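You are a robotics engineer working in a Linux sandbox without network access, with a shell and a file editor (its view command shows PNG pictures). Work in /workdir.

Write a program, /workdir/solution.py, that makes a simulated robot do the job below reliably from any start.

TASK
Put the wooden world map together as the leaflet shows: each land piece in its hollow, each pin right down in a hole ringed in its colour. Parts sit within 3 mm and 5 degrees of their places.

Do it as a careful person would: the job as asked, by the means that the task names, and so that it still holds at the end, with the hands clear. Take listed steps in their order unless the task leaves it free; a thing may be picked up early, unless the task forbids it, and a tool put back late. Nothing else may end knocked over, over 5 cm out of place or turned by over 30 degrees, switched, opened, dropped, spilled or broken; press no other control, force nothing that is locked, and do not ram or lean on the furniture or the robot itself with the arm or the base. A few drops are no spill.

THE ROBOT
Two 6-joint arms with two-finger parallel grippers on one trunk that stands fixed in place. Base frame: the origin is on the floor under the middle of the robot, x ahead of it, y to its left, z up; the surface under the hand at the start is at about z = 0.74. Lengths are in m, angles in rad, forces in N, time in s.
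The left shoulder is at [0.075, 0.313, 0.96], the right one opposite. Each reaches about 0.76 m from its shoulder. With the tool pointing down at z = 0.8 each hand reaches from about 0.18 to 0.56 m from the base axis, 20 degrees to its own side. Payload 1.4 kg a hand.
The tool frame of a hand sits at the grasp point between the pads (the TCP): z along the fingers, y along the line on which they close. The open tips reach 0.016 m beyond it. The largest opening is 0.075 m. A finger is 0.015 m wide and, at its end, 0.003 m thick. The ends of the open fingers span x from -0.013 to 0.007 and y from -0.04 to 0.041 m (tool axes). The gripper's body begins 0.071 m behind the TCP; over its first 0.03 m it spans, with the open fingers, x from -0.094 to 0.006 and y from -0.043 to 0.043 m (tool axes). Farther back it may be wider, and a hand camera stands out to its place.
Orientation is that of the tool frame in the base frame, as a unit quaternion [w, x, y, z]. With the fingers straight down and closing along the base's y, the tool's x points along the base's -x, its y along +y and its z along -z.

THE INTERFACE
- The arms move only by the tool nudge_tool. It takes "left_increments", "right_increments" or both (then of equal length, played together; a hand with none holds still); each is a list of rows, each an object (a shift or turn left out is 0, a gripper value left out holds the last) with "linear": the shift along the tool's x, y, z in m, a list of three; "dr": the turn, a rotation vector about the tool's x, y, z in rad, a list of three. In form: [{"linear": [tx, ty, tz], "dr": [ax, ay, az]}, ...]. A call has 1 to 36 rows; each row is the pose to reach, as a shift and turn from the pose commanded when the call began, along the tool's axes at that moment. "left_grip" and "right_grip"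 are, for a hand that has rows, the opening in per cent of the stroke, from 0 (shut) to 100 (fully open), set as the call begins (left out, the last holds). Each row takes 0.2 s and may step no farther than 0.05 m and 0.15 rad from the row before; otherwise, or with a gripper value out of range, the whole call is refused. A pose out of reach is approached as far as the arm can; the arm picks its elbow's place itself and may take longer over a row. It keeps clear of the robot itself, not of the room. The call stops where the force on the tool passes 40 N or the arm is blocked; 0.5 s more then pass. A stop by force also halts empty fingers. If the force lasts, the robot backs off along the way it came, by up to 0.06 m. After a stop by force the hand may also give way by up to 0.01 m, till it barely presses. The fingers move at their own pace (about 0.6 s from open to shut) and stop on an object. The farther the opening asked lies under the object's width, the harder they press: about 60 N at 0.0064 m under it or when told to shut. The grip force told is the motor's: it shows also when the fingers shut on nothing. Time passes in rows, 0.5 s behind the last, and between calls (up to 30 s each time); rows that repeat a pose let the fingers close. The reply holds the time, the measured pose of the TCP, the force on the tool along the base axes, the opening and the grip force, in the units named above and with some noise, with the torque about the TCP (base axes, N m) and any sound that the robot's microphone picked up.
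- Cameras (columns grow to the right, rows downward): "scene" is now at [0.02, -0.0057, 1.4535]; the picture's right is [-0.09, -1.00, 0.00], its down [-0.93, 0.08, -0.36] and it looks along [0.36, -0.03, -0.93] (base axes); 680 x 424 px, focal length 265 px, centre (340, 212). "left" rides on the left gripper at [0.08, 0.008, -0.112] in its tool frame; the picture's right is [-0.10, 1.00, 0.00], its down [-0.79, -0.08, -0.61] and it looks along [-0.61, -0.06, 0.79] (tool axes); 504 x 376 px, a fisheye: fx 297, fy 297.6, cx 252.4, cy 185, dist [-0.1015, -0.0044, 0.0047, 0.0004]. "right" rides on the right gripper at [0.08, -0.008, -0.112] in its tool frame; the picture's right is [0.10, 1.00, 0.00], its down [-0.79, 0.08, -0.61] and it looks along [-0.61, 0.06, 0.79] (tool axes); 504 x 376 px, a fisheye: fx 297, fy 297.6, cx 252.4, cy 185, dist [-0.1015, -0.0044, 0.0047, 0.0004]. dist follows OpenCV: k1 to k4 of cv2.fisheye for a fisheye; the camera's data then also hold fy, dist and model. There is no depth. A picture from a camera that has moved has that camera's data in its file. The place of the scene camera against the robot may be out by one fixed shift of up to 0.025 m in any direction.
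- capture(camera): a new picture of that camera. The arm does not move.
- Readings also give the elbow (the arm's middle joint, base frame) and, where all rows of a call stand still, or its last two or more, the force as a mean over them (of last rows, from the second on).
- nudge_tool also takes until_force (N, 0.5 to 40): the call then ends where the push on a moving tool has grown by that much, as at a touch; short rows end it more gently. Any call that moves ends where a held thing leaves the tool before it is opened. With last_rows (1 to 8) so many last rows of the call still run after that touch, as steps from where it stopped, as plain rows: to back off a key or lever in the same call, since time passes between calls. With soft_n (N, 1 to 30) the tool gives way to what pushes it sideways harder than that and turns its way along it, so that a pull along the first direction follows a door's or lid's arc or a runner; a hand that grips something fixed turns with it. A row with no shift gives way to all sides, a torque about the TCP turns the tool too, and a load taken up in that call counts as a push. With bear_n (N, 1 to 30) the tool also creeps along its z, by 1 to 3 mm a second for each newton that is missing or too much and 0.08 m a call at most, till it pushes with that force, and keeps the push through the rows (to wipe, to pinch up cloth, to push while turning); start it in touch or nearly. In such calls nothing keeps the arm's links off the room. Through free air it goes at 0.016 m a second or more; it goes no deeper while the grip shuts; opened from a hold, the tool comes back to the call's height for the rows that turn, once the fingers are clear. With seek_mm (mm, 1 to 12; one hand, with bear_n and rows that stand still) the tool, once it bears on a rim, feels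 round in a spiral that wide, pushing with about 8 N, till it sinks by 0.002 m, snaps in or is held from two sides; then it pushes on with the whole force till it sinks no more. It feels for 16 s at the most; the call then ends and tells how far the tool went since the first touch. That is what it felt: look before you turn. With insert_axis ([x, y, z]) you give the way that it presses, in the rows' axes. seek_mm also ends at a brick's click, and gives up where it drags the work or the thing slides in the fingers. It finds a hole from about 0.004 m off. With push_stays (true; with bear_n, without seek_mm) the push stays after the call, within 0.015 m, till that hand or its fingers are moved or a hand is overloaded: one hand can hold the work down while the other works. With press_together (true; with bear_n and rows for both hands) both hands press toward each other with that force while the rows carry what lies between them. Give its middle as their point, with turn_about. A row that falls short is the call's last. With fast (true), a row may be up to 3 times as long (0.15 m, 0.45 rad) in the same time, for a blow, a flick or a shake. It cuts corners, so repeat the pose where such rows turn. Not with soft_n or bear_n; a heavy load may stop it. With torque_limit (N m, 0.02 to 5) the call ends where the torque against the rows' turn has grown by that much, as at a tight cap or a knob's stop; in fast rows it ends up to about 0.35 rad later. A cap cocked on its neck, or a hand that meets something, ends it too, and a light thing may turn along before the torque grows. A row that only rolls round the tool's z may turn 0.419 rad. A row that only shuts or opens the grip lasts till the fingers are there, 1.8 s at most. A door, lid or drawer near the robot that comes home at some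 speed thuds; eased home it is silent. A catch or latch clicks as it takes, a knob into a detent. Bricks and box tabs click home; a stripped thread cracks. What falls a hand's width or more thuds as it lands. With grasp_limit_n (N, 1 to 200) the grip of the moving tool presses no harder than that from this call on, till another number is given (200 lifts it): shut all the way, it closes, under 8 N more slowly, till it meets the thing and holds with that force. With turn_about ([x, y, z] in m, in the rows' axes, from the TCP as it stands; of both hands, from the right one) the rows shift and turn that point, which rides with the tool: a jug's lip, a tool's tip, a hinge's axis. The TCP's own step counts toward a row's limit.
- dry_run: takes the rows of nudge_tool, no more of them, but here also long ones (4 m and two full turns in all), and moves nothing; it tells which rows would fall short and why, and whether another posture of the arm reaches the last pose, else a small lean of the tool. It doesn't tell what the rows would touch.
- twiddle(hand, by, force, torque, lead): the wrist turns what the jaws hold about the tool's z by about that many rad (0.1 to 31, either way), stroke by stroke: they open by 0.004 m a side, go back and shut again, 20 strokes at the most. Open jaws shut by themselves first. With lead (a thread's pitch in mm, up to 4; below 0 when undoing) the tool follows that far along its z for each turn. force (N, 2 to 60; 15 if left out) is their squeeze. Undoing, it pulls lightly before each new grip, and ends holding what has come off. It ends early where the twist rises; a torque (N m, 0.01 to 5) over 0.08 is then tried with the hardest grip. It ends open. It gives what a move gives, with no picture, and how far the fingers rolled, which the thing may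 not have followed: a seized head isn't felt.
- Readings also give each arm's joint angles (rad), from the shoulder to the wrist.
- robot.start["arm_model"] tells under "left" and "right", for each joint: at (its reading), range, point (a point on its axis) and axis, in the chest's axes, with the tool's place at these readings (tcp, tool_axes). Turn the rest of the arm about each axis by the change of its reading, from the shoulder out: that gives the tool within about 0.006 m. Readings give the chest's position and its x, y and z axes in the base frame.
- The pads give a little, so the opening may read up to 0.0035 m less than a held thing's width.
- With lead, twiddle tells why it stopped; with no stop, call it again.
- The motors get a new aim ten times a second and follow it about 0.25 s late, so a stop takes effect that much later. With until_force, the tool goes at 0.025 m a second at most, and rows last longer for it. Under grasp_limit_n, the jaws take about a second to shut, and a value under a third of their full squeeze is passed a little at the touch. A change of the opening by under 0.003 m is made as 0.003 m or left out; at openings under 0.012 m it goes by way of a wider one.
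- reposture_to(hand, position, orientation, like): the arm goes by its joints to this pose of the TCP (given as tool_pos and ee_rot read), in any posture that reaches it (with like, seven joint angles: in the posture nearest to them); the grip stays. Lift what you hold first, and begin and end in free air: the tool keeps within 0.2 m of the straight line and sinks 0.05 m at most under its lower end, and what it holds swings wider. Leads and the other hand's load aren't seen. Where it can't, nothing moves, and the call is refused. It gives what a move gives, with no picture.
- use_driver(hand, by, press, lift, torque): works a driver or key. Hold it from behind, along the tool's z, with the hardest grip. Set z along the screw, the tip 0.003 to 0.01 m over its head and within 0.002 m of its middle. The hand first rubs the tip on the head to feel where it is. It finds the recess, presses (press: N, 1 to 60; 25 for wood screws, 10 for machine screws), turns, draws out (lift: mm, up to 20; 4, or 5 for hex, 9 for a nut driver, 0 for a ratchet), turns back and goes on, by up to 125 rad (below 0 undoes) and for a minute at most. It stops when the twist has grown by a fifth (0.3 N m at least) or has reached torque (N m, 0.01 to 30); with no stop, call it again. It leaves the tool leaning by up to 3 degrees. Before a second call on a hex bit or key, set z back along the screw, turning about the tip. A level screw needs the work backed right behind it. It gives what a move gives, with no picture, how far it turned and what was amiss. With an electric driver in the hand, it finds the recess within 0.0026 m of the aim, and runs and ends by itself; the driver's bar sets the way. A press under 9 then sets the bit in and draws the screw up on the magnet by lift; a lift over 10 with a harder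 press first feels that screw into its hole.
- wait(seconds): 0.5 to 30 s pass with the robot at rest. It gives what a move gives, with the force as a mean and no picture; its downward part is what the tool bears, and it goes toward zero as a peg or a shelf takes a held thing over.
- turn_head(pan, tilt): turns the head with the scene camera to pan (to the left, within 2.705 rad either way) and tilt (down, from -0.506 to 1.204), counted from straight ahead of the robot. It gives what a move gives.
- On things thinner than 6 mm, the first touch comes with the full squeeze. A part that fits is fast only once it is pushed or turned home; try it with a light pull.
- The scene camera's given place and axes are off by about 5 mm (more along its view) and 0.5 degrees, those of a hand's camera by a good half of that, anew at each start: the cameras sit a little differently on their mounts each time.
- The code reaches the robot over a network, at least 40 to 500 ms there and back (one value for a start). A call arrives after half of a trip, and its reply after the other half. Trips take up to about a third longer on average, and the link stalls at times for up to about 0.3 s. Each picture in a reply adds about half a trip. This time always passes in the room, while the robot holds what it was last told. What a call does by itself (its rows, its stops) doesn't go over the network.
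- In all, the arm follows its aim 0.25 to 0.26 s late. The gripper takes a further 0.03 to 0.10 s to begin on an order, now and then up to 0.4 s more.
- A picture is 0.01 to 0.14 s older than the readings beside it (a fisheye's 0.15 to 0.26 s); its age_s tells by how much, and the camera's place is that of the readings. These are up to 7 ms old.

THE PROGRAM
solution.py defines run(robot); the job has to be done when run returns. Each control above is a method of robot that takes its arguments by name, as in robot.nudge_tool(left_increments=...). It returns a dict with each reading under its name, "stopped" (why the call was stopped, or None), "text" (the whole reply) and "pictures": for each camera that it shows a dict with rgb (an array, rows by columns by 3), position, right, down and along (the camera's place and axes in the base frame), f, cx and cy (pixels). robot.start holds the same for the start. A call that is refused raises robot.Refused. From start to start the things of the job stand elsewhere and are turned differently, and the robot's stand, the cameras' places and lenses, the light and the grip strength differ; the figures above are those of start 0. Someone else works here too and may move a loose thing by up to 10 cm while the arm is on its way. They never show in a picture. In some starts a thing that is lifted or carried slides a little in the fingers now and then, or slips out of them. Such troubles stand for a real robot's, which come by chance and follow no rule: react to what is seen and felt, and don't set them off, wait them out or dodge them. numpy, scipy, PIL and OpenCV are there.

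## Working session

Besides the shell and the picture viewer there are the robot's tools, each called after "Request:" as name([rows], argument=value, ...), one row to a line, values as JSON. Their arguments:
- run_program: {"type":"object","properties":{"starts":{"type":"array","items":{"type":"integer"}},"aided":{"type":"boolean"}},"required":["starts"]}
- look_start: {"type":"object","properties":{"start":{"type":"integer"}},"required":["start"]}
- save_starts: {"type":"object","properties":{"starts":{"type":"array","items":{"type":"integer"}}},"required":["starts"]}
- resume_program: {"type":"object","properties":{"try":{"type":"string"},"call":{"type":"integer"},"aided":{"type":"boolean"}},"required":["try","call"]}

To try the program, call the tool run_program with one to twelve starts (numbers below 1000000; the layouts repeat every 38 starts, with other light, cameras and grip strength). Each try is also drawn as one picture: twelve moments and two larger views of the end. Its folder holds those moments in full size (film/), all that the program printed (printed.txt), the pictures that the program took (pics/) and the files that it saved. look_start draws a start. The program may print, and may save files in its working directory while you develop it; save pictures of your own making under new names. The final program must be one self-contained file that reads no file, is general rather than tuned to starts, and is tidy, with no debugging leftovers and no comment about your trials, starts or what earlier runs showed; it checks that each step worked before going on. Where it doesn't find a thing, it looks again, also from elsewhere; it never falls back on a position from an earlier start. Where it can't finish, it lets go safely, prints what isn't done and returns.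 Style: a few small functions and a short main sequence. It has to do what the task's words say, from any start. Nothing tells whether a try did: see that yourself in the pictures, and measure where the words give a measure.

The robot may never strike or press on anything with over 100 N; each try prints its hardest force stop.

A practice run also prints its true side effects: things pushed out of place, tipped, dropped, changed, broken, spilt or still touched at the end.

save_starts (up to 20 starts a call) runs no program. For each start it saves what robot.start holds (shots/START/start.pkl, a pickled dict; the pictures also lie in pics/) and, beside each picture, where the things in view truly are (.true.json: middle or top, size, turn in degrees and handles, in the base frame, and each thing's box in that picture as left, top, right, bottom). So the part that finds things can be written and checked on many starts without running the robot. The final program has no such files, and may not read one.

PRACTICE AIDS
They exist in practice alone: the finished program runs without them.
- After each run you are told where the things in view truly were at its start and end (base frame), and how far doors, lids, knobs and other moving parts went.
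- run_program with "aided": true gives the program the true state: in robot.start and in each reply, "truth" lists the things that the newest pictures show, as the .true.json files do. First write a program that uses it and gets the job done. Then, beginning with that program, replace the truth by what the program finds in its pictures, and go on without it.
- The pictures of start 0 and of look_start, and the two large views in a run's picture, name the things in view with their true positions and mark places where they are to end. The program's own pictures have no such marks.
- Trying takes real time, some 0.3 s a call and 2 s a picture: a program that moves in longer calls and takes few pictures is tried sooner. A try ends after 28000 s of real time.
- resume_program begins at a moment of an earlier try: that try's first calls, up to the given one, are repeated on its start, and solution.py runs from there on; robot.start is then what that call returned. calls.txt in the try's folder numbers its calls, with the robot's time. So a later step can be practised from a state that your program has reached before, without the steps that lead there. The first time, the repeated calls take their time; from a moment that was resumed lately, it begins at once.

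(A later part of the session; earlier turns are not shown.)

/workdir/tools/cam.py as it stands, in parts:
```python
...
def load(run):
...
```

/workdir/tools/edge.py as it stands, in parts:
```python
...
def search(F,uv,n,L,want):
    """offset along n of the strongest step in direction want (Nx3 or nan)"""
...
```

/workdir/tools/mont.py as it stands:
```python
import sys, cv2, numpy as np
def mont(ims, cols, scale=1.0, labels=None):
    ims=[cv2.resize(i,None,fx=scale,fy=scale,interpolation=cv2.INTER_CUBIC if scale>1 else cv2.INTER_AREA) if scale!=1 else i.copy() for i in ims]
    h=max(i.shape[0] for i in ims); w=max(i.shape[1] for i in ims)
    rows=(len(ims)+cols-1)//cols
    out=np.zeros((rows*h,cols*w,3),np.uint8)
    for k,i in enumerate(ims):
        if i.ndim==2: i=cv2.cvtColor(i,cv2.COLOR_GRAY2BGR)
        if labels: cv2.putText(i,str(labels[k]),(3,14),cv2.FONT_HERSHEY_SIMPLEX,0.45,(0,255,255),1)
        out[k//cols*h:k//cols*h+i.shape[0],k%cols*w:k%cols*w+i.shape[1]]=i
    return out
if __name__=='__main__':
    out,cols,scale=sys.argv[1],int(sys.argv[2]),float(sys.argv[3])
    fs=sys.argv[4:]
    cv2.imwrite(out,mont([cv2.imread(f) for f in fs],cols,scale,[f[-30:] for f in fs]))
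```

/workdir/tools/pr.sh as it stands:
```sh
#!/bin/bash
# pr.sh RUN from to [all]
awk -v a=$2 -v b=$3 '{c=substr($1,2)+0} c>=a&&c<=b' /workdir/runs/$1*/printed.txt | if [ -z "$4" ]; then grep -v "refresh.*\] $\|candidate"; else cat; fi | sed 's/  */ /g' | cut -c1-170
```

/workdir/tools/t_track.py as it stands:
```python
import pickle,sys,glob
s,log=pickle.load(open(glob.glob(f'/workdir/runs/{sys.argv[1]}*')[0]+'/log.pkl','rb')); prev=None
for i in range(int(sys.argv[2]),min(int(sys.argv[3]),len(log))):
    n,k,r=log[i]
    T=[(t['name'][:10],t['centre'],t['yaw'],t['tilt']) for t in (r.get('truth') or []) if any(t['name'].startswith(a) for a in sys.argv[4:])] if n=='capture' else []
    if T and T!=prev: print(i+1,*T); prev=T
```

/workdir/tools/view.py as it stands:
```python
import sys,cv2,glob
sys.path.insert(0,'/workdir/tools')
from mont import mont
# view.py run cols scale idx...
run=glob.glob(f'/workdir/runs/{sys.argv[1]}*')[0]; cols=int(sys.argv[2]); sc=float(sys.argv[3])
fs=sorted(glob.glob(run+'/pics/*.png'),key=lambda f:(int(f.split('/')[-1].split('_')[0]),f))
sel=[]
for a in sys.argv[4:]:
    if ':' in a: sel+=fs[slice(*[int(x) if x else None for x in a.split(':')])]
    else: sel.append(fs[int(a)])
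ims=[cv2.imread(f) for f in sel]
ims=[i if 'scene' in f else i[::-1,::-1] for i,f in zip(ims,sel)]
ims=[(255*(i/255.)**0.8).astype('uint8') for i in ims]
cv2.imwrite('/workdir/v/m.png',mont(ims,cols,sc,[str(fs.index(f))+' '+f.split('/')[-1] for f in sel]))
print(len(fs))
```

```bash
cd /workdir && cat > tools/t_bias.py <<'E'
import sys,re,glob,pickle
import numpy as np
from scipy.spatial.transform import Rotation as Ro
rows=[]
for d in sorted(sum([glob.glob('/workdir/runs/'+a+'*') for a in sys.argv[1:]],[])):
    cur=None; s,log=pickle.load(open(d+'/log.pkl','rb'))
    for l in open(d+'/printed.txt'):
        m=re.search(r'plan (\w+ pin) (\w+) to hole in (\w+).*hold (\d+) lean ([\d.]+)',l)
        if m: cur=[d[-12:].replace('start','').split('/')[-1],m[3][:3],int(m[4]),m[2],[]]; rows.append(cur)
        elif ' plan ' in l: cur=None
        if 'INSERT' in l and cur:
            c=int(re.search(r'\[(\d+) ',l)[1]); R=Ro.from_quat(np.roll(log[c-2][2][cur[3]+'_ee_rot'],-1)).as_matrix()
            v=R@[-0.55,0,0.83]; u=v[:2]/np.hypot(*v[:2]); o=np.array(re.search(r'pin \[(.*?)\]',l)[1].split(),float)
            cur[4].append((np.degrees(np.arccos(-v[2])),o[:2]@u,o[1]*u[0]-o[0]*u[1],o[2]))
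rows=[r for r in rows if len(r[4])>1]
for lo,hi in ((0,25),(25,40),(40,55),(55,64)):
    q=np.array([next(o for o in r[4] if o[3]<9.6) for r in rows if lo<=r[4][0][0]<hi and min(o[3] for o in r[4])<9.6]); f=[r[4][1][3]<9.6 for r in rows if lo<=r[4][0][0]<hi]
    if len(q): print(lo,hi,len(q),'first %.2f'%np.mean(f),'along %.1f+-%.1f across %.1f+-%.1f'%(np.median(q[:,1]),q[:,1].std(),np.median(q[:,2]),q[:,2].std()))
for r in sorted(rows,key=lambda r:r[4][0][0]):
    if r[4][0][0]>=64: print(r[0],r[1],r[2],r[3][0],'%.0f'%r[4][0][0],' '.join('%.1f,%.1f/%.0f'%o[1:] for o in r[4][:7]))
E
python tools/t_bias.py 02
```

```text
0 25 7 first 0.86 along -0.6+-0.8 across -0.3+-0.4
25 40 68 first 0.81 along 0.1+-0.4 across 0.0+-0.5
40 55 21 first 0.81 along 0.0+-0.4 across 0.0+-0.3
55 64 16 first 0.69 along -0.3+-0.6 across 0.1+-0.2
027_246 Nor 3 l 64 -3.5,-2.1/14 8.7,-1.8/11 -0.4,-0.0/6 0.6,0.1/-0
027_245 Aus 3 l 64 2.1,-1.0/19 1.5,-0.0/8 1.4,0.3/-1
025_263 Asi 3 l 64 -0.5,1.2/16 -0.4,-0.0/7 -0.8,0.2/1
029_321 Aus 3 l 65 1.5,0.5/17 0.4,0.4/7 0.5,0.4/1
027_301 Asi 3 l 65 2.1,7.8/15 4.1,1.4/11 0.4,0.1/6 0.0,-0.2/-1
027_301 Eur 3 l 65 -0.1,-1.0/20 0.2,-0.6/8 -0.1,0.1/-1
027_228 Asi 4 l 67 0.2,-0.7/17 -0.2,0.0/9 -0.6,-0.1/-0
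027_228 Aus 4 l 67 0.8,0.7/18 0.7,0.4/9 -0.8,0.2/0
023_26 Asi 4 l 67 2.5,-4.1/20 8.5,-2.6/12 -0.2,0.1/8 0.2,0.1/-2
023_26 Eur 4 l 68 3.8,-5.6/21 0.2,-0.2/9 -0.5,0.0/-0
029_323 Asi 4 l 68 -0.8,0.7/18 -0.4,0.2/7 -0.8,0.6/-2
027_293 Asi 4 r 69 1.1,-1.2/15 1.3,-0.2/-0 1.2,-0.8/-1
029_331 Aus 4 r 69 2.1,-0.1/15 0.9,0.1/7 0.6,-0.1/-1
029_331 Asi 4 r 69 1.4,0.8/16 -0.1,-0.2/8 -0.4,-0.4/-0
027_293 Aus 4 r 69 0.7,0.5/17 2.6,0.4/-3 2.0,0.1/-3
025_255 Asi 4 r 69 0.2,-1.3/17 -0.1,-0.6/0 -0.7,-0.1/-0
025_255 Aus 4 r 69 1.8,-0.0/17 1.1,0.3/-2 0.2,0.4/-2
027_293 Asi 4 r 69 4.0,-1.4/20 0.9,-0.1/6 0.4,-0.4/-1
029_323 Aus 4 l 69 0.7,-2.7/19 -0.1,0.2/8 0.2,-0.1/-1
027_253 Asi 4 l 70 0.8,0.5/16 0.6,0.3/8 0.1,0.4/-2
027_253 Eur 4 l 70 0.5,-0.2/17 0.8,-0.2/8 0.1,-0.7/-1
029_331 Asi 4 r 70 3.9,-0.2/19 -0.5,-0.2/9 -0.4,0.4/-0
027_293 Eur 4 l 70 -0.6,-1.1/17 11.8,-0.2/12 -0.7,-0.2/9 -0.5,-0.1/-2
029_322 Nor 4 l 71 -1.2,2.5/14 4.0,-0.8/12 1.1,-0.4/15 3.6,-0.9/12 -0.5,0.0/7 -0.7,-0.2/-1
027_246 Sou 4 l 72 -3.3,-0.8/15 1.4,-0.2/8 0.7,0.1/-1
027_246 Nor 4 l 72 -1.0,1.2/14 12.4,-0.2/7 11.5,-0.4/11 10.6,-0.9/16 8.9,-1.0/23 6.9,-1.3/28 5.8,-1.3/31
023_9 Aus 4 l 73 0.3,1.1/12 0.4,0.5/8 0.8,0.7/-1
029_318 Eur 7 l 73 -1.1,0.9/16 3.0,0.5/12 -1.1,-0.3/7 -1.0,-0.3/-1
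023_9 Asi 4 l 73 1.8,1.9/21 -0.2,0.4/9 -1.1,0.4/-0
027_301 Asi 4 l 73 1.1,7.3/12 12.3,3.8/12 -0.4,0.2/9 -0.5,-0.3/-0
023_26 Asi 7 l 73 2.6,0.6/19 -0.7,0.7/9 -0.3,0.2/-0
029_318 Asi 7 l 74 -0.3,-1.7/18 -0.4,-0.0/8 -1.0,-0.2/-0
023_26 Aus 7 l 74 -0.2,3.1/13 1.6,0.7/8 1.4,0.2/-1
025_263 Asi 4 l 74 2.3,4.1/23 8.0,-0.3/12 -0.8,-0.1/9 -0.6,0.5/-0
027_253 Asi 7 l 75 0.2,-1.9/14 -0.3,-0.1/9 -0.5,0.1/-0
027_253 Aus 7 l 76 0.8,-2.8/15 0.6,0.3/7 0.6,0.3/-1
023_9 Asi 7 l 79 0.6,3.7/18 11.1,1.5/12 -0.8,0.2/9 0.6,0.4/-0
029_318 Aus 8 l 79 0.4,-2.2/17 0.4,-0.7/9 0.0,-0.2/-0
027_301 Aus 7 l 80 0.1,1.3/20 1.8,0.3/8 0.7,0.2/2
029_318 Asi 8 r 81 0.0,-1.2/16 -0.4,-0.2/8 -1.0,0.1/-0
023_26 pin 9 l 82 -1.4,-2.4/15 16.2,-3.8/12 -3.2,-0.1/0
025_252 pin 9 l 85 -0.0,-1.1/17 13.1,-1.6/12 -1.5,0.3/1
023_7 pin 9 l 85 -0.6,1.5/18 14.8,-0.2/12 -3.1,0.3/1
029_331 pin 9 l 85 -1.5,1.9/16 4.0,-1.3/12 -0.5,-1.8/16 4.7,-2.5/12 1.8,-1.3/16 4.5,-0.9/12 1.3,-0.3/18
029_331 pin 9 l 85 1.5,1.1/17 -2.2,0.1/0
027_293 pin 9 l 85 -0.6,0.8/15 14.7,1.6/12 -1.1,1.2/0
027_293 pin 9 l 85 -0.6,-0.3/16 12.6,-0.7/11 -1.4,0.2/-3
029_331 Eur 9 l 86 -0.4,1.8/18 2.6,1.2/12 1.7,-0.1/12 1.7,-0.4/12 -3.2,0.2/9 -3.9,0.3/0
024_9 pin 9 l 87 -0.1,0.7/16 0.7,-0.4/-1
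025_263 Aus 9 l 89 -1.2,1.1/25 0.5,-0.4/9 -0.2,-0.2/5
```

```bash
cd /workdir && bash tools/pr.sh 029_start331 492 524 | grep -v refresh | cut -c1-140; python tools/t_track.py 029_start331 500 530 red yel | sed 's/ map pi//g; s/ map p//g; s/ map//g' | cut -c1-220;  python tools/view.py 029_start331 4 0.75 169 170 171 172
```

```text
 [493 p164 t1054] felt 1.3
 [496 p165 t1059] at [ 0.74 0.06 -1. -3.21 -7.96 4.45] [-0.2 0.2 1.4]
 [498 p165 t1061] at [-0.42 -0.37 -0.28 -2.26 -1.02 1.29] [-1. 0.4 -0.4]
 [499 p165 t1063] width 12.0 11.0
 [504 p167 t1073] INSERT yellow pin [ 1.74 0.62 17.24] [ 2.61 -1.94 -2.87] [ 0.7 0.3 -0.3] T[0.472, 0.144] [0.763, 0.793] t0
 [506 p168 t1078] INSERT yellow pin [-2.09 0.63 0.48] [ 3.42 35.57 54.17] [-0.1 0.6 3.6] T[0.462, 0.146] [0.746, 0.777] t2
 [511 p169 t1087] CHECK yellow pin [ 0.08 0.2 -0.16] app 0.2 top -0.1 ang 48 T[0.462, 0.146] [0.746, 0.776] t0
 [511 p169 t1087] plan yellow pin right to hole in Asia [ 0.39 -0.24] cost 1.23 hold 4 lean 0.60 leeway 0.0
 [516 p170 t1107] at [-0.44 0.82 -0.56 -0.99 2.21 -2.27] [-4.2 -4.9 0.6]
 [519 p171 t1109] at [-0.29 0.59 0.38 -0.75 0.79 -4.23] [-0.1 -0.1 0.7]
 [520 p171 t1111] width 12.0 11.0
502 ('red', [0.466, 0.181, 0.761], -86.0, 0) ('yellow', [0.472, 0.145, 0.799], 97.0, 0) ('red', [0.501, 0.184, 0.761], -85.0, 0) ('yellow', [0.614, 0.183, 0.746], 173.0, 90)
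504 ('red', [0.466, 0.181, 0.761], -86.0, 0) ('yellow', [0.472, 0.144, 0.778], 97.0, 0) ('red', [0.501, 0.184, 0.761], -85.0, 0) ('yellow', [0.614, 0.183, 0.746], 173.0, 90)
506 ('red', [0.46, 0.182, 0.761], -89.0, 0) ('yellow', [0.462, 0.146, 0.761], 97.0, 2) ('red', [0.496, 0.183, 0.761], -89.0, 0) ('yellow', [0.614, 0.183, 0.746], 173.0, 90)
511 ('red', [0.46, 0.182, 0.761], -89.0, 0) ('yellow', [0.462, 0.146, 0.761], 97.0, 0) ('red', [0.496, 0.183, 0.761], -88.0, 0) ('yellow', [0.614, 0.183, 0.746], 173.0, 90)
521 ('red', [0.461, 0.182, 0.761], -89.0, 0) ('yellow', [0.463, 0.146, 0.761], 96.0, 0) ('red', [0.501, 0.18, 0.761], -107.0, 1) ('yellow', [0.614, 0.183, 0.746], 173.0, 90)
524 ('red', [0.46, 0.181, 0.761], -89.0, 0) ('yellow', [0.391, -0.239, 0.801], 59.0, 1) ('red', [0.5, 0.179, 0.761], -109.0, 0) ('yellow', [0.614, 0.183, 0.746], 173.0, 90)
526 ('red', [0.46, 0.181, 0.761], -89.0, 0) ('yellow', [0.393, -0.24, 0.787], 59.0, 1) ('red', [0.5, 0.179, 0.761], -109.0, 0) ('yellow', [0.614, 0.183, 0.746], 173.0, 90)
528 ('red', [0.46, 0.181, 0.761], -89.0, 0) ('yellow', [0.392, -0.242, 0.778], 59.0, 0) ('red', [0.5, 0.179, 0.761], -109.0, 0) ('yellow', [0.614, 0.183, 0.746], 173.0, 90)
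315
```

View /workdir/v/m.png

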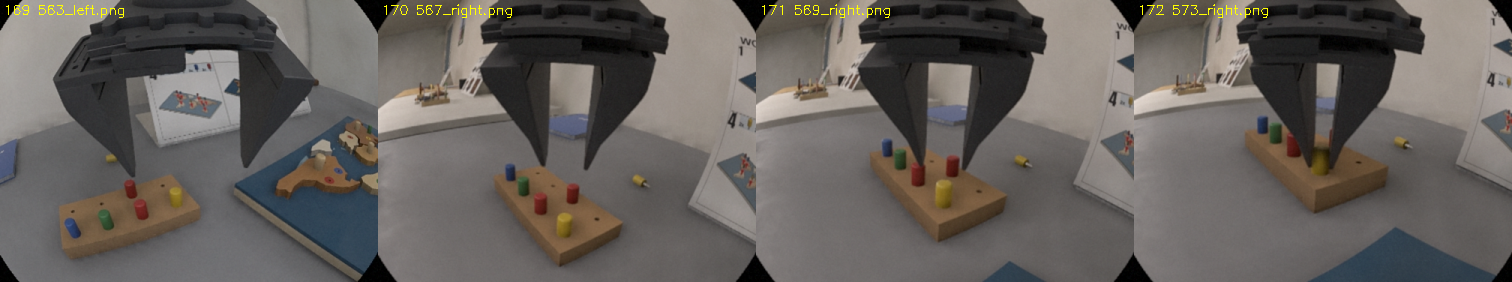

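```bash
cd /workdir && grep -A22 "BRING yellow pin hole in Asia" runs/029_start318/printed.txt >/dev/null; for r in 318 322; do grep -v "refresh\| at \|width\|candidate\| pins " runs/029_start$r/printed.txt | awk '/BRING/{p=0} /BRING yellow pin hole in Asia/{p=1} p||/CHECK yellow/' | sed 's/  */ /g' | cut -c1-150; echo; done; cat tools/t_tilt.py | head -30
```

```text
 [332 p115 t745] BRING yellow pin hole in Asia cpu 25
 [332 p115 t745] plan yellow pin left to hole in Asia [ 0.39 -0.26] cost 2.42 hold 7 lean 0.69 leeway 0.0
 [347 p120 t777] INSERT yellow pin [-1.64 -0.52 17.51] [ 2.96 -3.96 -3.7 ] [0.4 1.1 0.1] T[0.4, -0.248] [0.773, 0.803] t0
 [349 p121 t782] INSERT yellow pin [-0.25 0.36 7.62] [-2.96 -6.08 0.02] [-3. 3.4 5.5] T[0.401, -0.247] [0.763, 0.793] t1
 [350 p121 t790] PUSHED [ -2.7 8.43 -10.83 6.88 1.03 0.35] [-2.0, 3.1, 0.8] 34
 [352 p122 t791] INSERT yellow pin [-0.68 0.77 -0.14] [-0.86 -4.36 1.91] [-0.9 2.2 1. ] T[0.401, -0.246] [0.756, 0.786] t1
 [355 p122 t797] plan yellow pin right to hole in Asia [ 0.39 -0.25] cost 0.42 hold 6 lean 0.20 leeway 0.0
 [362 p123 t824] PUSHED [ 1.69 9.24 0.9 -11.89 -1.99 0.15] [1.1, 0.0, -0.3] 26
 [366 p124 t831] CHECK yellow pin [-0. 0.05 0. ] app 0.0 top 0.0 ang 47 T[0.401, -0.246] [0.756, 0.786] t0
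 [395 p132 t901] CHECK yellow pin [-0.58 0.01 0.82] app 0.9 top 0.6 ang 47 T[0.336, -0.187] [0.756, 0.787] t5
 [528 p172 t1211] CHECK yellow pin [-0.54 1.29 0.37] app 1.4 top 0.2 ang 45 T[0.336, -0.187] [0.756, 0.787] t5
 [530 p173 t1214] CHECK yellow pin [-0.01 0.08 -0.14] app 0.1 top -0.1 ang 47 T[0.401, -0.246] [0.756, 0.786] t0

 [402 p131 t997] CHECK yellow pin [-0.5 0.84 1.91] app 1.8 top 1.4 ang 48 T[0.37, -0.115] [0.76, 0.792] t6
 [413 p133 t1020] CHECK yellow pin [-0.12 0.22 2.41] app 1.9 top 1.7 ang 48 T[0.369, -0.116] [0.76, 0.792] t6
 [422 p135 t1041] CHECK yellow pin [-0.21 0.33 -0.5 ] app 0.5 top -0.4 ang 47 T[0.369, -0.115] [0.756, 0.786] t0
 [422 p135 t1041] BRING yellow pin hole in Asia cpu 28
 [422 p135 t1041] plan yellow pin left to hole in Asia [ 0.29 -0.06] cost 0.12 hold 0 lean 0.02 leeway 0.0
 [438 p140 t1075] INSERT yellow pin [-0.71 -2.26 18.45] [-0.25 -6.31 2.33] [-0.5 -0.1 0.1] T[0.31, -0.051] [0.774, 0.806] t7
 [440 p141 t1079] INSERT yellow pin [-0.95 0.42 11.48] [-0.26 0.5 -2.27] [ 0.4 -0.8 6. ] T[0.311, -0.048] [0.767, 0.799] t7
 [442 p142 t1085] INSERT yellow pin [ 0.83 0.57 11.52] [ 2.07 -0.71 0.47] [0.1 1.2 4.8] T[0.312, -0.048] [0.767, 0.799] t7
 [444 p143 t1090] INSERT yellow pin [ 0.96 0.43 11.49] [-1.55 -1.95 0.52] [-0.1 -1.6 7.7] T[0.313, -0.048] [0.767, 0.799] t7
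 [446 p144 t1095] INSERT yellow pin [ 1.86 -0.41 11.47] [2.43 2.45 0.93] [-0.4 0. 6.4] T[0.313, -0.048] [0.767, 0.799] t7
 [448 p145 t1100] INSERT yellow pin [ 0.05 2.62 11.75] [-2.34 1.44 -0.4 ] [-0.5 0.7 5. ] T[0.311, -0.046] [0.767, 0.799] t7
 [449 p145 t1105] PUSHED [ -3.95 18.38 16.04 -29.45 -4.57 6.93] [-1.2, 1.5, 0.8] 16
 [451 p146 t1106] INSERT yellow pin [ 2.87 0.87 12.14] [ 3.63 9.54 -5.16] [-2.7 3.1 -0.4] T[0.314, -0.047] [0.768, 0.8] t7
 [453 p147 t1111] INSERT yellow pin [ 0.06 -0.9 11.25] [-1.35 0.1 2.89] [-0.4 0.7 5. ] T[0.312, -0.049] [0.767, 0.799] t7
 [454 p147 t1115] PUSHED [ 5.46 14.2 20.17 -32.28 -8.27 -2.57] [-1.2, 2.2, 0.9] 16
 [456 p148 t1116] INSERT yellow pin [ 0.99 -4.05 14.03] [-1.89 15.75 -6.2 ] [-0.9 1.7 0.1] T[0.313, -0.053] [0.77, 0.801] t7
 [459 p149 t1122] INSERT yellow pin [-3.73 -1.12 15.56] [-6.13 5.62 -5.56] [ 0.2 0.9 -0.4] T[0.309, -0.049] [0.772, 0.803] t7
 [461 p150 t1126] INSERT yellow pin [ 0.05 2.16 11.52] [ 0.62 -0.31 -1.5 ] [-1.9 1.2 4.1] T[0.312, -0.046] [0.767, 0.799] t7
 [462 p150 t1130] PUSHED [ 5.52 26.46 3.64 -22.39 -6.64 -0.65] [2.5, -3.6, 3.5] 16
 [464 p151 t1132] INSERT yellow pin [-1.3 3.09 11.37] [ 1.01 5.54 -2.28] [ 2.2 -1.5 0.7] T[0.311, -0.045] [0.767, 0.799] t7
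 [466 p152 t1136] INSERT yellow pin [ 0.23 -2.83 11.22] [-0.51 -0.67 4.44] [ 1.6 -4.1 5.8] T[0.313, -0.051] [0.767, 0.799] t7
 [467 p152 t1141] PUSHED [ 3.19 18.02 11.17 -28.58 -7.19 1.37] [-2.1, 2.3, 4.0] 16
 [469 p153 t1142] INSERT yellow pin [ 0.28 -2.93 11.95] [-5.4 6.15 -1. ] [-1.1 1.2 1.1] T[0.313, -0.051] [0.768, 0.8] t7
 [471 p154 t1146] INSERT yellow pin [ 2.75 0.67 11.34] [0.57 1.31 3.53] [ 0.5 -0.9 7.9] T[0.315, -0.048] [0.767, 0.799] t7
 [472 p154 t1151] PUSHED [ -0.6 18.69 13.6 -29.33 -3.61 5.23] [-0.4, -2.8, 6.2] 16
 [474 p155 t1152] INSERT yellow pin [ 2.71 0.74 12.32] [-3.12 1.98 -2.19] [-1. 1.4 0.8] T[0.315, -0.047] [0.768, 0.8] t7
 [476 p156 t1156] INSERT yellow pin [-3.26 2.64 11.33] [0.69 1.7 4.68] [0. 1.1 5. ] T[0.309, -0.045] [0.767, 0.799] t7
 [477 p156 t1161] PUSHED [ -0.04 30.39 -5.12 -17.27 -6.56 2.2 ] [1.3, -0.8, 3.6] 15
 [479 p157 t1162] INSERT yellow pin [-4.66 5.82 10.86] [ 3.99 11.31 -1.79] [ 1.4 -2.3 -0.1] T[0.308, -0.042] [0.767, 0.799] t7
 [482 p158 t1167] INSERT yellow pin [-3.44 2.66 17.99] [-4.33 1.49 3.35] [-1.7 0.8 0.1] T[0.309, -0.045] [0.774, 0.806] t7
 [484 p159 t1172] INSERT yellow pin [ 2.02 -4.22 11.33] [-2.61 1.94 0.8 ] [-1.6 2.6 6.4] T[0.314, -0.052] [0.767, 0.799] t7
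 [485 p159 t1176] PUSHED [ 1.84 27.9 -1.77 -16.86 -0.38 5.73] [2.2, -2.6, 5.7] 16
 [487 p160 t1177] INSERT yellow pin [ 2.41 -3.97 11.26] [ 2.03 7.36 -3. ] [ 1.3 -0.5 0.8] T[0.314, -0.052] [0.767, 0.799] t7
 [490 p161 t1182] INSERT yellow pin [ 1.64 -3.84 18.78] [1.1 1.86 0.98] [-0.7 -0.5 0.7] T[0.313, -0.052] [0.775, 0.806] t7
 [492 p162 t1187] INSERT yellow pin [-1.72 3.35 11.14] [-5.41 -1.83 0.84] [ 0.3 -0.2 7.6] T[0.31, -0.045] [0.767, 0.799] t7
 [493 p162 t1191] PUSHED [ -0.65 20.58 10.79 -28.36 -3.69 6.23] [1.8, -2.8, 4.8] 15
 [495 p163 t1192] INSERT yellow pin [-0.42 4.96 11.09] [-5.85 1.35 -4.03] [ 0.9 -0.6 -0.6] T[0.311, -0.043] [0.767, 0.799] t7
 [498 p164 t1197] INSERT yellow pin [ 0.57 3.21 17.45] [-0.07 4.32 2.07] [-0.7 -0.3 0.4] T[0.313, -0.045] [0.774, 0.805] t7
 [500 p165 t1202] INSERT yellow pin [-1.6 -1.96 7.88] [-2.58 3.81 4.57] [-3.4 4.1 4.2] T[0.311, -0.05] [0.764, 0.796] t7
 [501 p165 t1206] PUSHED [-0.25 0.99 6.24 -9.44 3.74 4.61] [-3.1, 3.9, 0.9] 16
 [503 p166 t1208] INSERT yellow pin [-1.11 -1.86 1.63] [ 4.3 -4.94 6.71] [-1. 2.2 0.4] T[0.311, -0.05] [0.758, 0.789] t6
 [511 p167 t1232] CHECK yellow pin [-1.5 -0.68 1.19] app 1.9 top 0.8 ang 47 T[0.311, -0.05] [0.757, 0.789] t6
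 [588 p190 t1421] CHECK yellow pin [-0.25 -0.01 -0.88] app 0.7 top -0.6 ang 49 T[0.368, -0.115] [0.756, 0.786] t0
 [590 p191 t1424] CHECK yellow pin [-1.07 -0.72 1.21] app 1.6 top 0.8 ang 43 T[0.311, -0.049] [0.757, 0.789] t5

import sys,re; sys.path.insert(0,'/workdir/tools')
from lib import *
import lib; lib.note=lambda *a:None
rows=[]
for d in sorted(sum([glob.glob('/workdir/runs/'+a+'*') for a in sys.argv[1:]],[])):
    run=d.split('/')[-1]
    calls={int(re.search(r'\[(\d+) p',l)[1]) for l in open(d+'/printed.txt') if 'CHECK' in l and ' pin' in l}
    for c,w,v,T,a in moments(run,calls):
        for pin in w.pins:
            if pin.within not in w.holes: continue
            if norm(v.project(pin.pose[:3,3])-[252,95])>70: continue
            if not w.refresh(v,pin.within): continue
            H=pin.within.pose; t=[t for t in T if 'map pin' in t['name'] and t['name'].startswith(pin.colour) and norm(t['centre'][:2]-H[:2,3])<0.025]
            ray=H[:3,3]-v.pose[:3,3]; ray/=norm(ray)
            if not t or -ray[2]>0.85: continue
            facing=H@turn('z',np.arctan2(*(ray@H[:3,:3])[1::-1]))
            P,share=v.fit(pin.edges,facing,[0.0002,0.002,0.004,0.005,0.005,0.005,0.5],(4,3,2,2),foot=False)
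            o=(inv(facing)@P)[:3,3]*1000
            if share>.55: rows.append((t[0]['tilt'],o[1],o[2],t[0]['centre'][2]*1000-771,share,run,c,pin.colour))
A=np.array([r[:5] for r in rows])
for t in np.unique(A[:,0]):
    m=A[:,0]==t; print(t,m.sum(),'u',np.percentile(abs(A[m,1]),[50,90,100]),'z',np.percentile(A[m,2]-A[m,3],[0,10,50,90,100]))
for r in rows:
    if r[0]>2 or abs(r[1])>.6 or abs(r[2])>1.3: print(np.array(r[:5]),r[5:])
```

```bash
cd /workdir && wc -l src/* && cat src/a_models.py
```

```text
  351 src/a_models.py
  170 src/b_vision.py
   98 src/c_find.py
  168 src/d_arm.py
  228 src/e_plan.py
  286 src/f_work.py
  314 src/g_job.py
 1615 total
"""Puts the wooden world map together: each land piece into its hollow, then each pin into a ring of its colour.

Poses are 4 x 4 matrices in the base frame. Lengths are in metres, except in the drawings, which are in millimetres.
"""
import contextlib
import itertools
import re

import cv2
import numpy as np
from scipy.optimize import least_squares
from scipy.spatial import KDTree
from scipy.spatial.transform import Rotation

TABLE = 0.74
BOARD_TOP, SEA_LAYER, HOLLOW_DEPTH, HOLLOW_PLAY = 0.018, 0.0045, 0.004, 0.00075
RING_RADIUS, KNOB_RADIUS, KNOB_HEIGHT = 0.0075, 0.007, 0.018
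HEAD_RADIUS, HEAD_LENGTH, SHAFT_LENGTH = 0.006, 0.018, 0.012
RIGHT_DOWN, PIN_PUSH, TIME_ALLOWED = 0.0018, 30.0, 3600

# The pieces in the leaflet's order, drawn on the board (x east, y north). A tint is log(red/green), log(blue/green).
PIECES = {
    'Greenland': dict(tint=(0.06, -0.13), outline=[
        -75.4, 87.5, -70.0, 74.8, -59.5, 66.6, -53.1, 73.2, -29.9, 83.1, -31.8, 96.5, -34.0, 99.5, -75.8, 99.5,
        -90.3, 94.6, -90.3, 92.6]),
    'South America': dict(tint=(0.14, -0.33), holes=[('green', -75.35, -37.66)], outline=[
        -99.9, -8.6, -103.1, -28.3, -91.9, -48.3, -96.3, -92.3, -86.9, -99.2, -82.7, -81.9, -73.7, -75.9, -63.0, -60.1,
        -53.5, -51.1, -47.7, -29.2, -65.6, -19.3, -77.5, -7.9, -91.7, -2.2]),
    'North America': dict(tint=(0.35, -0.48), knob=(-127.59, 61.88),
                          holes=[('red', -140.37, 36.22), ('blue', -108.47, 34.79)], outline=[
        -198.7, 67.5, -199.0, 60.1, -185.5, 64.3, -167.5, 63.9, -154.6, 50.6, -154.0, 35.7, -139.6, 15.5, -129.3, 5.5,
        -107.8, -5.4, -105.7, -2.8, -109.4, 2.1, -109.5, 10.4, -119.0, 9.9, -119.9, 18.8, -108.1, 21.8, -103.1, 20.4,
        -87.7, 43.7, -72.9, 55.0, -82.8, 67.6, -97.9, 70.1, -105.1, 58.8, -115.9, 65.3, -104.1, 78.4, -119.1, 84.9,
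        -158.0, 82.1, -191.4, 83.4, -205.7, 75.7]),
    'Australia': dict(tint=(0.33, -0.41), holes=[('blue', 151.09, -54.98)], outline=[
        127.9, -71.0, 146.5, -68.9, 157.9, -77.0, 170.6, -75.8, 175.4, -57.5, 161.7, -35.2, 156.9, -36.4, 145.3, -36.1,
        125.5, -52.5]),
    'Europe': dict(tint=(0.14, -0.30), holes=[('red', 36.7, 59.53)], outline=[
        -16.2, 38.3, -2.2, 39.5, 2.9, 41.7, 19.1, 33.1, 27.0, 38.5, 50.1, 42.8, 62.3, 54.9, 63.3, 79.4, 42.3, 78.0,
        25.9, 83.5, 9.1, 79.1, -1.6, 65.8, 2.9, 61.7, 2.7, 59.4, -11.4, 50.4, -11.7, 44.8, -18.8, 42.1]),
    'Africa': dict(tint=(0.28, -0.52), knob=(9.3, 4.19), holes=[('yellow', 23.68, -43.65)], outline=[
        -26.8, 14.9, -27.6, 0.5, -16.9, -14.9, 2.1, -16.6, 7.2, -29.2, 6.3, -47.0, 16.2, -72.0, 32.2, -60.5,
        40.9, -42.7, 40.2, -27.7, 53.7, -4.4, 43.9, -1.0, 31.4, 24.9, 15.8, 25.8, 4.7, 34.1, -14.3, 32.6]),
    'Asia': dict(tint=(0.39, -0.47), knob=(103.92, 59.52),
                 holes=[('yellow', 83.78, 20.13), ('green', 122.89, 25.86)], outline=[
        49.7, 1.5, 66.5, 13.7, 76.9, 9.2, 82.2, -5.5, 100.1, 9.5, 110.6, -12.9, 122.1, -3.4, 120.6, 6.4, 124.5, 8.9,
        137.4, 22.4, 137.9, 32.2, 144.2, 32.1, 146.1, 36.5, 158.9, 48.8, 161.0, 62.3, 173.7, 63.7, 178.6, 54.4,
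        186.8, 65.7, 203.8, 70.7, 205.9, 80.9, 127.3, 86.9, 115.6, 93.6, 81.0, 86.3, 69.1, 78.9, 66.5, 51.2,
        53.2, 38.1, 32.5, 33.4]),
}
HOLDER = dict(tint=(0.26, -0.40), thick=0.018, outline=[-72, -34, 72, -34, 72, 34, -72, 34],
              holes=[(None, x, y) for x in (-54, -18, 18, 54) for y in (-18, 18)])
BOARD_RIM = [-225, -120, 225, -120, 225, 120, -225, 120]
PIN_TINTS = {'yellow': (0.2, -1.2), 'green': (-0.45, -0.6), 'blue': (-0.33, 0.5), 'red': (1.2, -0.3)}

# The change of red, green and blue that is expected when going outward across an edge.
OFF_WOOD, ONTO_WOOD, DARKER = (-1, 0, 0.85), (1, 0, -0.75), (-0.3, -0.3, -0.3)
OFF_RING = {'red': (-0.3, 1, 0.6), 'blue': (1, 0.3, -1), 'green': (1, -0.5, 0.3), 'yellow': (-0.2, -0.8, 1)}
OFF_PIN = {'red': (-0.7, 1, 0.3), 'blue': (0.7, 0.4, -1), 'green': (0.7, -1, 0.5), 'yellow': (-0.4, -0.6, 1)}

# A finger's outline as its camera sees it, in the tool frame; y counts outward from the pad.
FINGER = np.array([[7.4, 17.4, -35.1], [7.3, 7.5, -11.0], [7.2, 2.2, 19.1], [4.9, 0.1, 16.7], [-6.6, -0.3, 13.6],
                   [-42.9, 1.8, -27.1]]) / 1000
TIP, PAD_HALF, STROKE = 0.016, 0.0065, 0.075
BASE_PLATE = np.array([[-0.1, -0.44], [0.165, -0.44], [0.165, 0.44], [-0.1, 0.44]])
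PLATE_UNDERSIDE, PLATE_TOP = 0.785, 0.86
ARM_FOOT = np.array([0.06, 0.3, 0.96])
FLIP = np.diag([-1.0, 1.0, -1.0, 1.0])


class Setback(Exception):
    """A step didn't work; the part has to be looked for and taken up anew."""


# ---------------------------------------------------------------- geometry

def shift(x=0.0, y=0.0, z=0.0):
    x, y, z = np.broadcast_arrays(x, y, z)
    pose = np.tile(np.eye(4), x.shape + (1, 1))
    pose[..., :3, 3] = np.stack([x, y, z], -1)
    return pose


def turn(axis, angle):
    pose = np.tile(np.eye(4), np.shape(angle) + (1, 1))
    i, j = ('xyz'.index(axis) + 1) % 3, ('xyz'.index(axis) + 2) % 3
    pose[..., i, i] = pose[..., j, j] = np.cos(angle)
    pose[..., j, i], pose[..., i, j] = np.sin(angle), -np.sin(angle)
    return pose


def from_twist(twist):
    pose = shift(*twist[:3])
    pose[:3, :3] = Rotation.from_rotvec(twist[3:]).as_matrix()
    return pose


def to_twist(pose):
    return np.concatenate([pose[..., :3, 3], Rotation.from_matrix(pose[..., :3, :3]).as_rotvec()], -1)


def apply(pose, points):
    return points @ np.swapaxes(pose[..., :3, :3], -1, -2) + pose[..., None, :3, 3]


def heading(pose):
    return np.arctan2(pose[1, 0], pose[0, 0])


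def levelled(pose, z=TABLE):
    return shift(*pose[:2, 3], z) @ turn('z', heading(pose))


def at_height(points, z):
    return np.column_stack([points, np.broadcast_to(z, len(points))])


def norm(vectors):
    return np.linalg.norm(vectors, axis=-1)


inv = np.linalg.inv


def inside(polygon, points):
    a, b = polygon, np.roll(polygon, -1, 0)
    x, y = points[:, :1], points[:, 1:2]
    crossing = a[:, 0] + (y - a[:, 1]) * (b[:, 0] - a[:, 0]) / (b[:, 1] - a[:, 1] + 1e-12)
    return (((a[:, 1] > y) != (b[:, 1] > y)) & (crossing > x)).sum(1) % 2 == 1


def along(corners, step, margin, closed=True):
    """Points along a polygon's sides, kept off its corners, with the sides' directions."""
    points, directions = [], []
    for a, b in zip(corners, np.roll(corners, -1, 0) if closed else corners[1:]):
        length = norm(b - a)
        count = max(1, int((length - 2 * margin) / step) + 1)
        points.append((a + b) / 2 + np.outer(np.arange(count) - (count - 1) / 2, b - a) * step / length)
        directions.append(np.tile((b - a) / length, (count, 1)))
    return np.vstack(points), np.vstack(directions)


def outward(directions):
    return np.column_stack([directions[:, 1], -directions[:, 0]])


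def widened(polygon, by):
    sides = np.roll(polygon, -1, 0) - polygon
    after = outward(sides / norm(sides)[:, None])
    before = np.roll(after, 1, 0)
    return polygon + by * (after + before) / np.maximum(1 + (after * before).sum(1), 0.5)[:, None]


def filled(polygon, step=0.002):
    grid = np.mgrid[tuple(slice(a, b, step) for a, b in zip(polygon.min(0), polygon.max(0)))].reshape(2, -1).T
    return np.vstack([grid[inside(polygon, grid)], along(polygon, step, 0)[0]])


def rectangle(near, far, half_width):
    return np.array([[near, -half_width], [far, -half_width], [far, half_width], [near, half_width]])


def circle(count=32):
    """Points of the unit circle and the directions in which it runs there."""
    angles = np.arange(count) * 2 * np.pi / count
    return np.column_stack([np.cos(angles), np.sin(angles)]), np.column_stack([-np.sin(angles), np.cos(angles)])


def cylinder(radius, bottom, top):
    return np.vstack([at_height(filled(radius * circle(12)[0]), z) for z in np.linspace(bottom, top, 6)])


def edge(points, directions, change, keep=slice(None)):
    """Rows of an edge model: a point, the edge's direction (anticlockwise as seen) and the change of colour."""
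    directions = directions if directions.shape[1] == 3 else at_height(directions, 0)
    return np.column_stack([points, directions, np.tile(change, (len(points), 1))])[keep]


def carried(edges, pose):
    return np.column_stack([apply(pose, edges[:, :3]), edges[:, 3:6] @ pose[:3, :3].T, edges[:, 6:]])


def pointing_down(direction, lean):
    """The tool's attitude with its fingers down, leaning toward the given compass direction."""
    return turn('z', direction) @ turn('y', -np.asarray(lean)) @ FLIP


# ---------------------------------------------------------------- the things on the table

class Thing:
    """Something with a pose, which it keeps relative to whatever it is in: a place, a part or a hand."""

    def __init__(self, name, pose=None, within=None):
        self.name, self.offset, self.within = name, pose, within

    @property
    def pose(self):
        if self.within is None:
            return self.offset
        return None if self.within.pose is None else self.within.pose @ self.offset

    def put(self, pose, within=None):
        self.offset, self.within = pose if within is None else inv(within.pose) @ pose, within

    def is_in(self, other):
        return self is other or isinstance(self.within, Thing) and self.within.is_in(other) or self.within is other


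class Place(Thing):
    """Where a part may be put: a hollow, a hole or a spot on the bare table."""

    def __init__(self, name, pose, within=None, depth=0.0, colour=None):
        super().__init__(name, pose, within)
        self.depth, self.colour = depth, colour
        self.cloud = cylinder(RING_RADIUS + 0.001, 0, 0)


class Slab(Thing):
    """A flat wooden part: a land piece or the pin holder. Its frame is in the middle of its underside."""

    def __init__(self, name, outline, tint, holes=(), knob=None, thick=0.014, board=None):
        super().__init__(name)
        outline = np.reshape(outline, (-1, 2)) / 1000
        middle = (outline.min(0) + outline.max(0)) / 2
        self.thick, self.outline = thick, outline - middle
        self.tints = [tint] + [PIN_TINTS[colour] for colour in PIN_TINTS if any(hole[0] in (colour, None) for hole in holes)]
        self.holes = [Place('hole in ' + name, shift(*np.array([x, y]) / 1000 - middle, thick), self, SHAFT_LENGTH, colour)
                      for colour, x, y in holes]
        self.knob = None if knob is None else np.array(knob) / 1000 - middle
        self.hollow = Place('hollow', shift(*middle, BOARD_TOP - HOLLOW_DEPTH), board, HOLLOW_DEPTH)
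        self.cloud = np.vstack([at_height(filled(self.outline), z) for z in (0, thick / 2, thick)])
        if knob is not None:
            self.cloud = np.vstack([self.cloud, cylinder(KNOB_RADIUS, thick, thick + KNOB_HEIGHT) + [*self.knob, 0]])
        self.border = along(widened(self.outline, -0.00013), 0.0015, 0.001)
        self.under_top, self.marks = shift(z=-thick), at_height(self.outline, 0)

    def edges(self, eye, foot=True):
        points, directions = self.border
        out = outward(directions)
        facing = ((eye[:2] - points) * out).sum(1)
        side = facing * self.thick / norm(eye - at_height(points, 0)) ** 2 > 0.01
        beside = points + (eye[:2] - points) * (np.sign(facing) * self.thick / eye[2])[:, None]
        clear = ~inside(self.outline, beside + 0.002 * out) & ~inside(self.outline, (points + beside) / 2 + 0.001 * out)
        rows = [edge(at_height(points, self.thick), directions, OFF_WOOD, (facing < 0) & clear),
                edge(at_height(points, 0.0007), directions, OFF_WOOD, side & clear & foot),
                edge(at_height(points, self.thick), directions, DARKER, side)]
        ring, around = circle(24)
        rows += [edge(apply(hole.offset, at_height(RING_RADIUS * ring, 0)), around, OFF_RING[hole.colour])
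                 for hole in self.holes if hole.colour]
        rows = np.vstack(rows)
        for z in np.linspace(0, KNOB_HEIGHT, 3) + self.thick if self.knob is not None else ():
            sight = rows[:, :2] + (eye[:2] - rows[:, :2]) * ((z - rows[:, 2]) / (eye[2] - rows[:, 2]))[:, None]
            rows = rows[norm(sight - self.knob) > KNOB_RADIUS + 0.0025]
        return rows


class Pin(Thing):
    """A map pin. Its frame is under its head, with z toward the head's top. Its outline is that of a lying head."""

    thick, outline = HEAD_RADIUS, rectangle(-HEAD_LENGTH / 2, HEAD_LENGTH / 2, HEAD_RADIUS)
    under_top = turn('y', np.pi / 2) @ shift(z=-HEAD_LENGTH / 2)
    marks = np.array([[0, 0, -SHAFT_LENGTH]])

    def __init__(self, colour):
        super().__init__(colour + ' pin')
        self.colour, self.tints = colour, [PIN_TINTS[colour]]
        self.cloud = np.vstack([cylinder(HEAD_RADIUS, 0, HEAD_LENGTH), cylinder(0.002, -SHAFT_LENGTH, 0)])

    def edges(self, eye, foot=True):
        ring, around = circle(56)
        radius, rounding = 0.00565, 0.0005
        near = ring @ eye[:2] - radius
        rows = []
        for z, way in ((HEAD_LENGTH - rounding, 1), (rounding, -1))[:1 + foot]:
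            end_seen = way * (eye[2] - z) > 0
            shown = (near if not end_seen else -near) > 0.2 * norm(eye[:2])
            rows.append(edge(at_height(radius * ring, z), around * (way if end_seen else -way), OFF_PIN[self.colour], shown))
        across = np.array([-eye[1], eye[0]]) / norm(eye[:2])
        heights = np.linspace(0.002 if foot else 0.008, HEAD_LENGTH - 0.002, 14)
        for way in (1, -1):
            rows.append(edge(at_height(np.tile(way * radius * across, (14, 1)), heights),
                             np.tile([0, 0, way], (14, 1)), OFF_PIN[self.colour]))
        return np.vstack(rows)


class Board(Thing):
    """The board with its hollows and their pieces. Its frame is in the middle of its underside."""

    def __init__(self):
        super().__init__('board')
        self.pieces = [Slab(name, board=self, **drawing) for name, drawing in PIECES.items()]
        self.outline = np.reshape(BOARD_RIM, (-1, 2)) / 1000
        self.hollows = {piece: widened(piece.outline, HOLLOW_PLAY) + piece.hollow.offset[:2, 3] for piece in self.pieces}
        self.cloud = at_height(filled(self.outline), BOARD_TOP)

    def edges(self, eye, foot=True):
        points, directions = along(self.outline, 0.004, 0.003)
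        facing = ((eye[:2] - points) * outward(directions)).sum(1)
        rows = [edge(at_height(points, BOARD_TOP - SEA_LAYER * (facing > 0)), directions, ONTO_WOOD,
                     (facing < -0.01) | (facing > 0.04))]
        for piece, hollow in self.hollows.items():
            if piece.within is piece.hollow:
                seat = piece.hollow.offset @ piece.offset
                rows.append(carried(piece.edges(apply(inv(seat), eye[None])[0], foot=False)[::3], seat))
                continue
            points, directions = along(hollow, 0.002, 0.0012)
            out = outward(directions)
            far = ((eye[:2] - points) * out).sum(1) < 0
            beside = points + (eye[:2] - points) * (np.where(far, 1, -1) * HOLLOW_DEPTH / (eye[2] - BOARD_TOP))[:, None]
            clear = inside(hollow, beside - 0.001 * out) & inside(hollow, beside - 0.003 * out)
            rows.append(edge(at_height(points, BOARD_TOP - SEA_LAYER * far), directions, OFF_WOOD, clear))
        return np.vstack(rows)


class Leaflet(Thing):
    """The standing leaflet as an obstacle, with room to spare. Its frame is at its foot, with x toward its back."""

    def __init__(self):
        super().__init__('leaflet')
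        ground = filled(rectangle(-0.008, 0.2, 0.218))
        self.cloud = at_height(ground, np.minimum(2.1 * (ground[:, 0] + 0.01), 0.28))


def misfit(part, pose):
    """How far the part's marks lie from where they would be at the given pose, along the base's axes."""
    return apply(part.pose, part.marks) - apply(pose, part.marks)


def apparent(off, ray):
    """A misfit less most of its share along the line of sight, of which a picture tells least."""
    return off - 0.65 * ray * (off.mean(0) @ ray) / (ray @ ray)


def sits_in(part, place):
    return part.within is place and part.offset[2, 3] < RIGHT_DOWN


def settled(part):
    """The pose of a part in its place without the noise of measuring: level, and right down unless it stands proud."""
    x, y = (0, 0) if isinstance(part, Pin) else part.offset[:2, 3]
    z = 0 if sits_in(part, part.within) else part.offset[2, 3]
    return part.within.pose @ shift(x, y, z) @ turn('z', heading(part.offset))


def finger_edges(opening):
    rows = []
    for side in (1, -1):
        points, directions = along(FINGER * [1, side, 1] + [0, side * opening / 2, 0], 0.003, 0.0015, closed=False)
        rows.append(edge(points, side * directions, (0.4, 0.4, 0.4)))
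    return np.vstack(rows)
```

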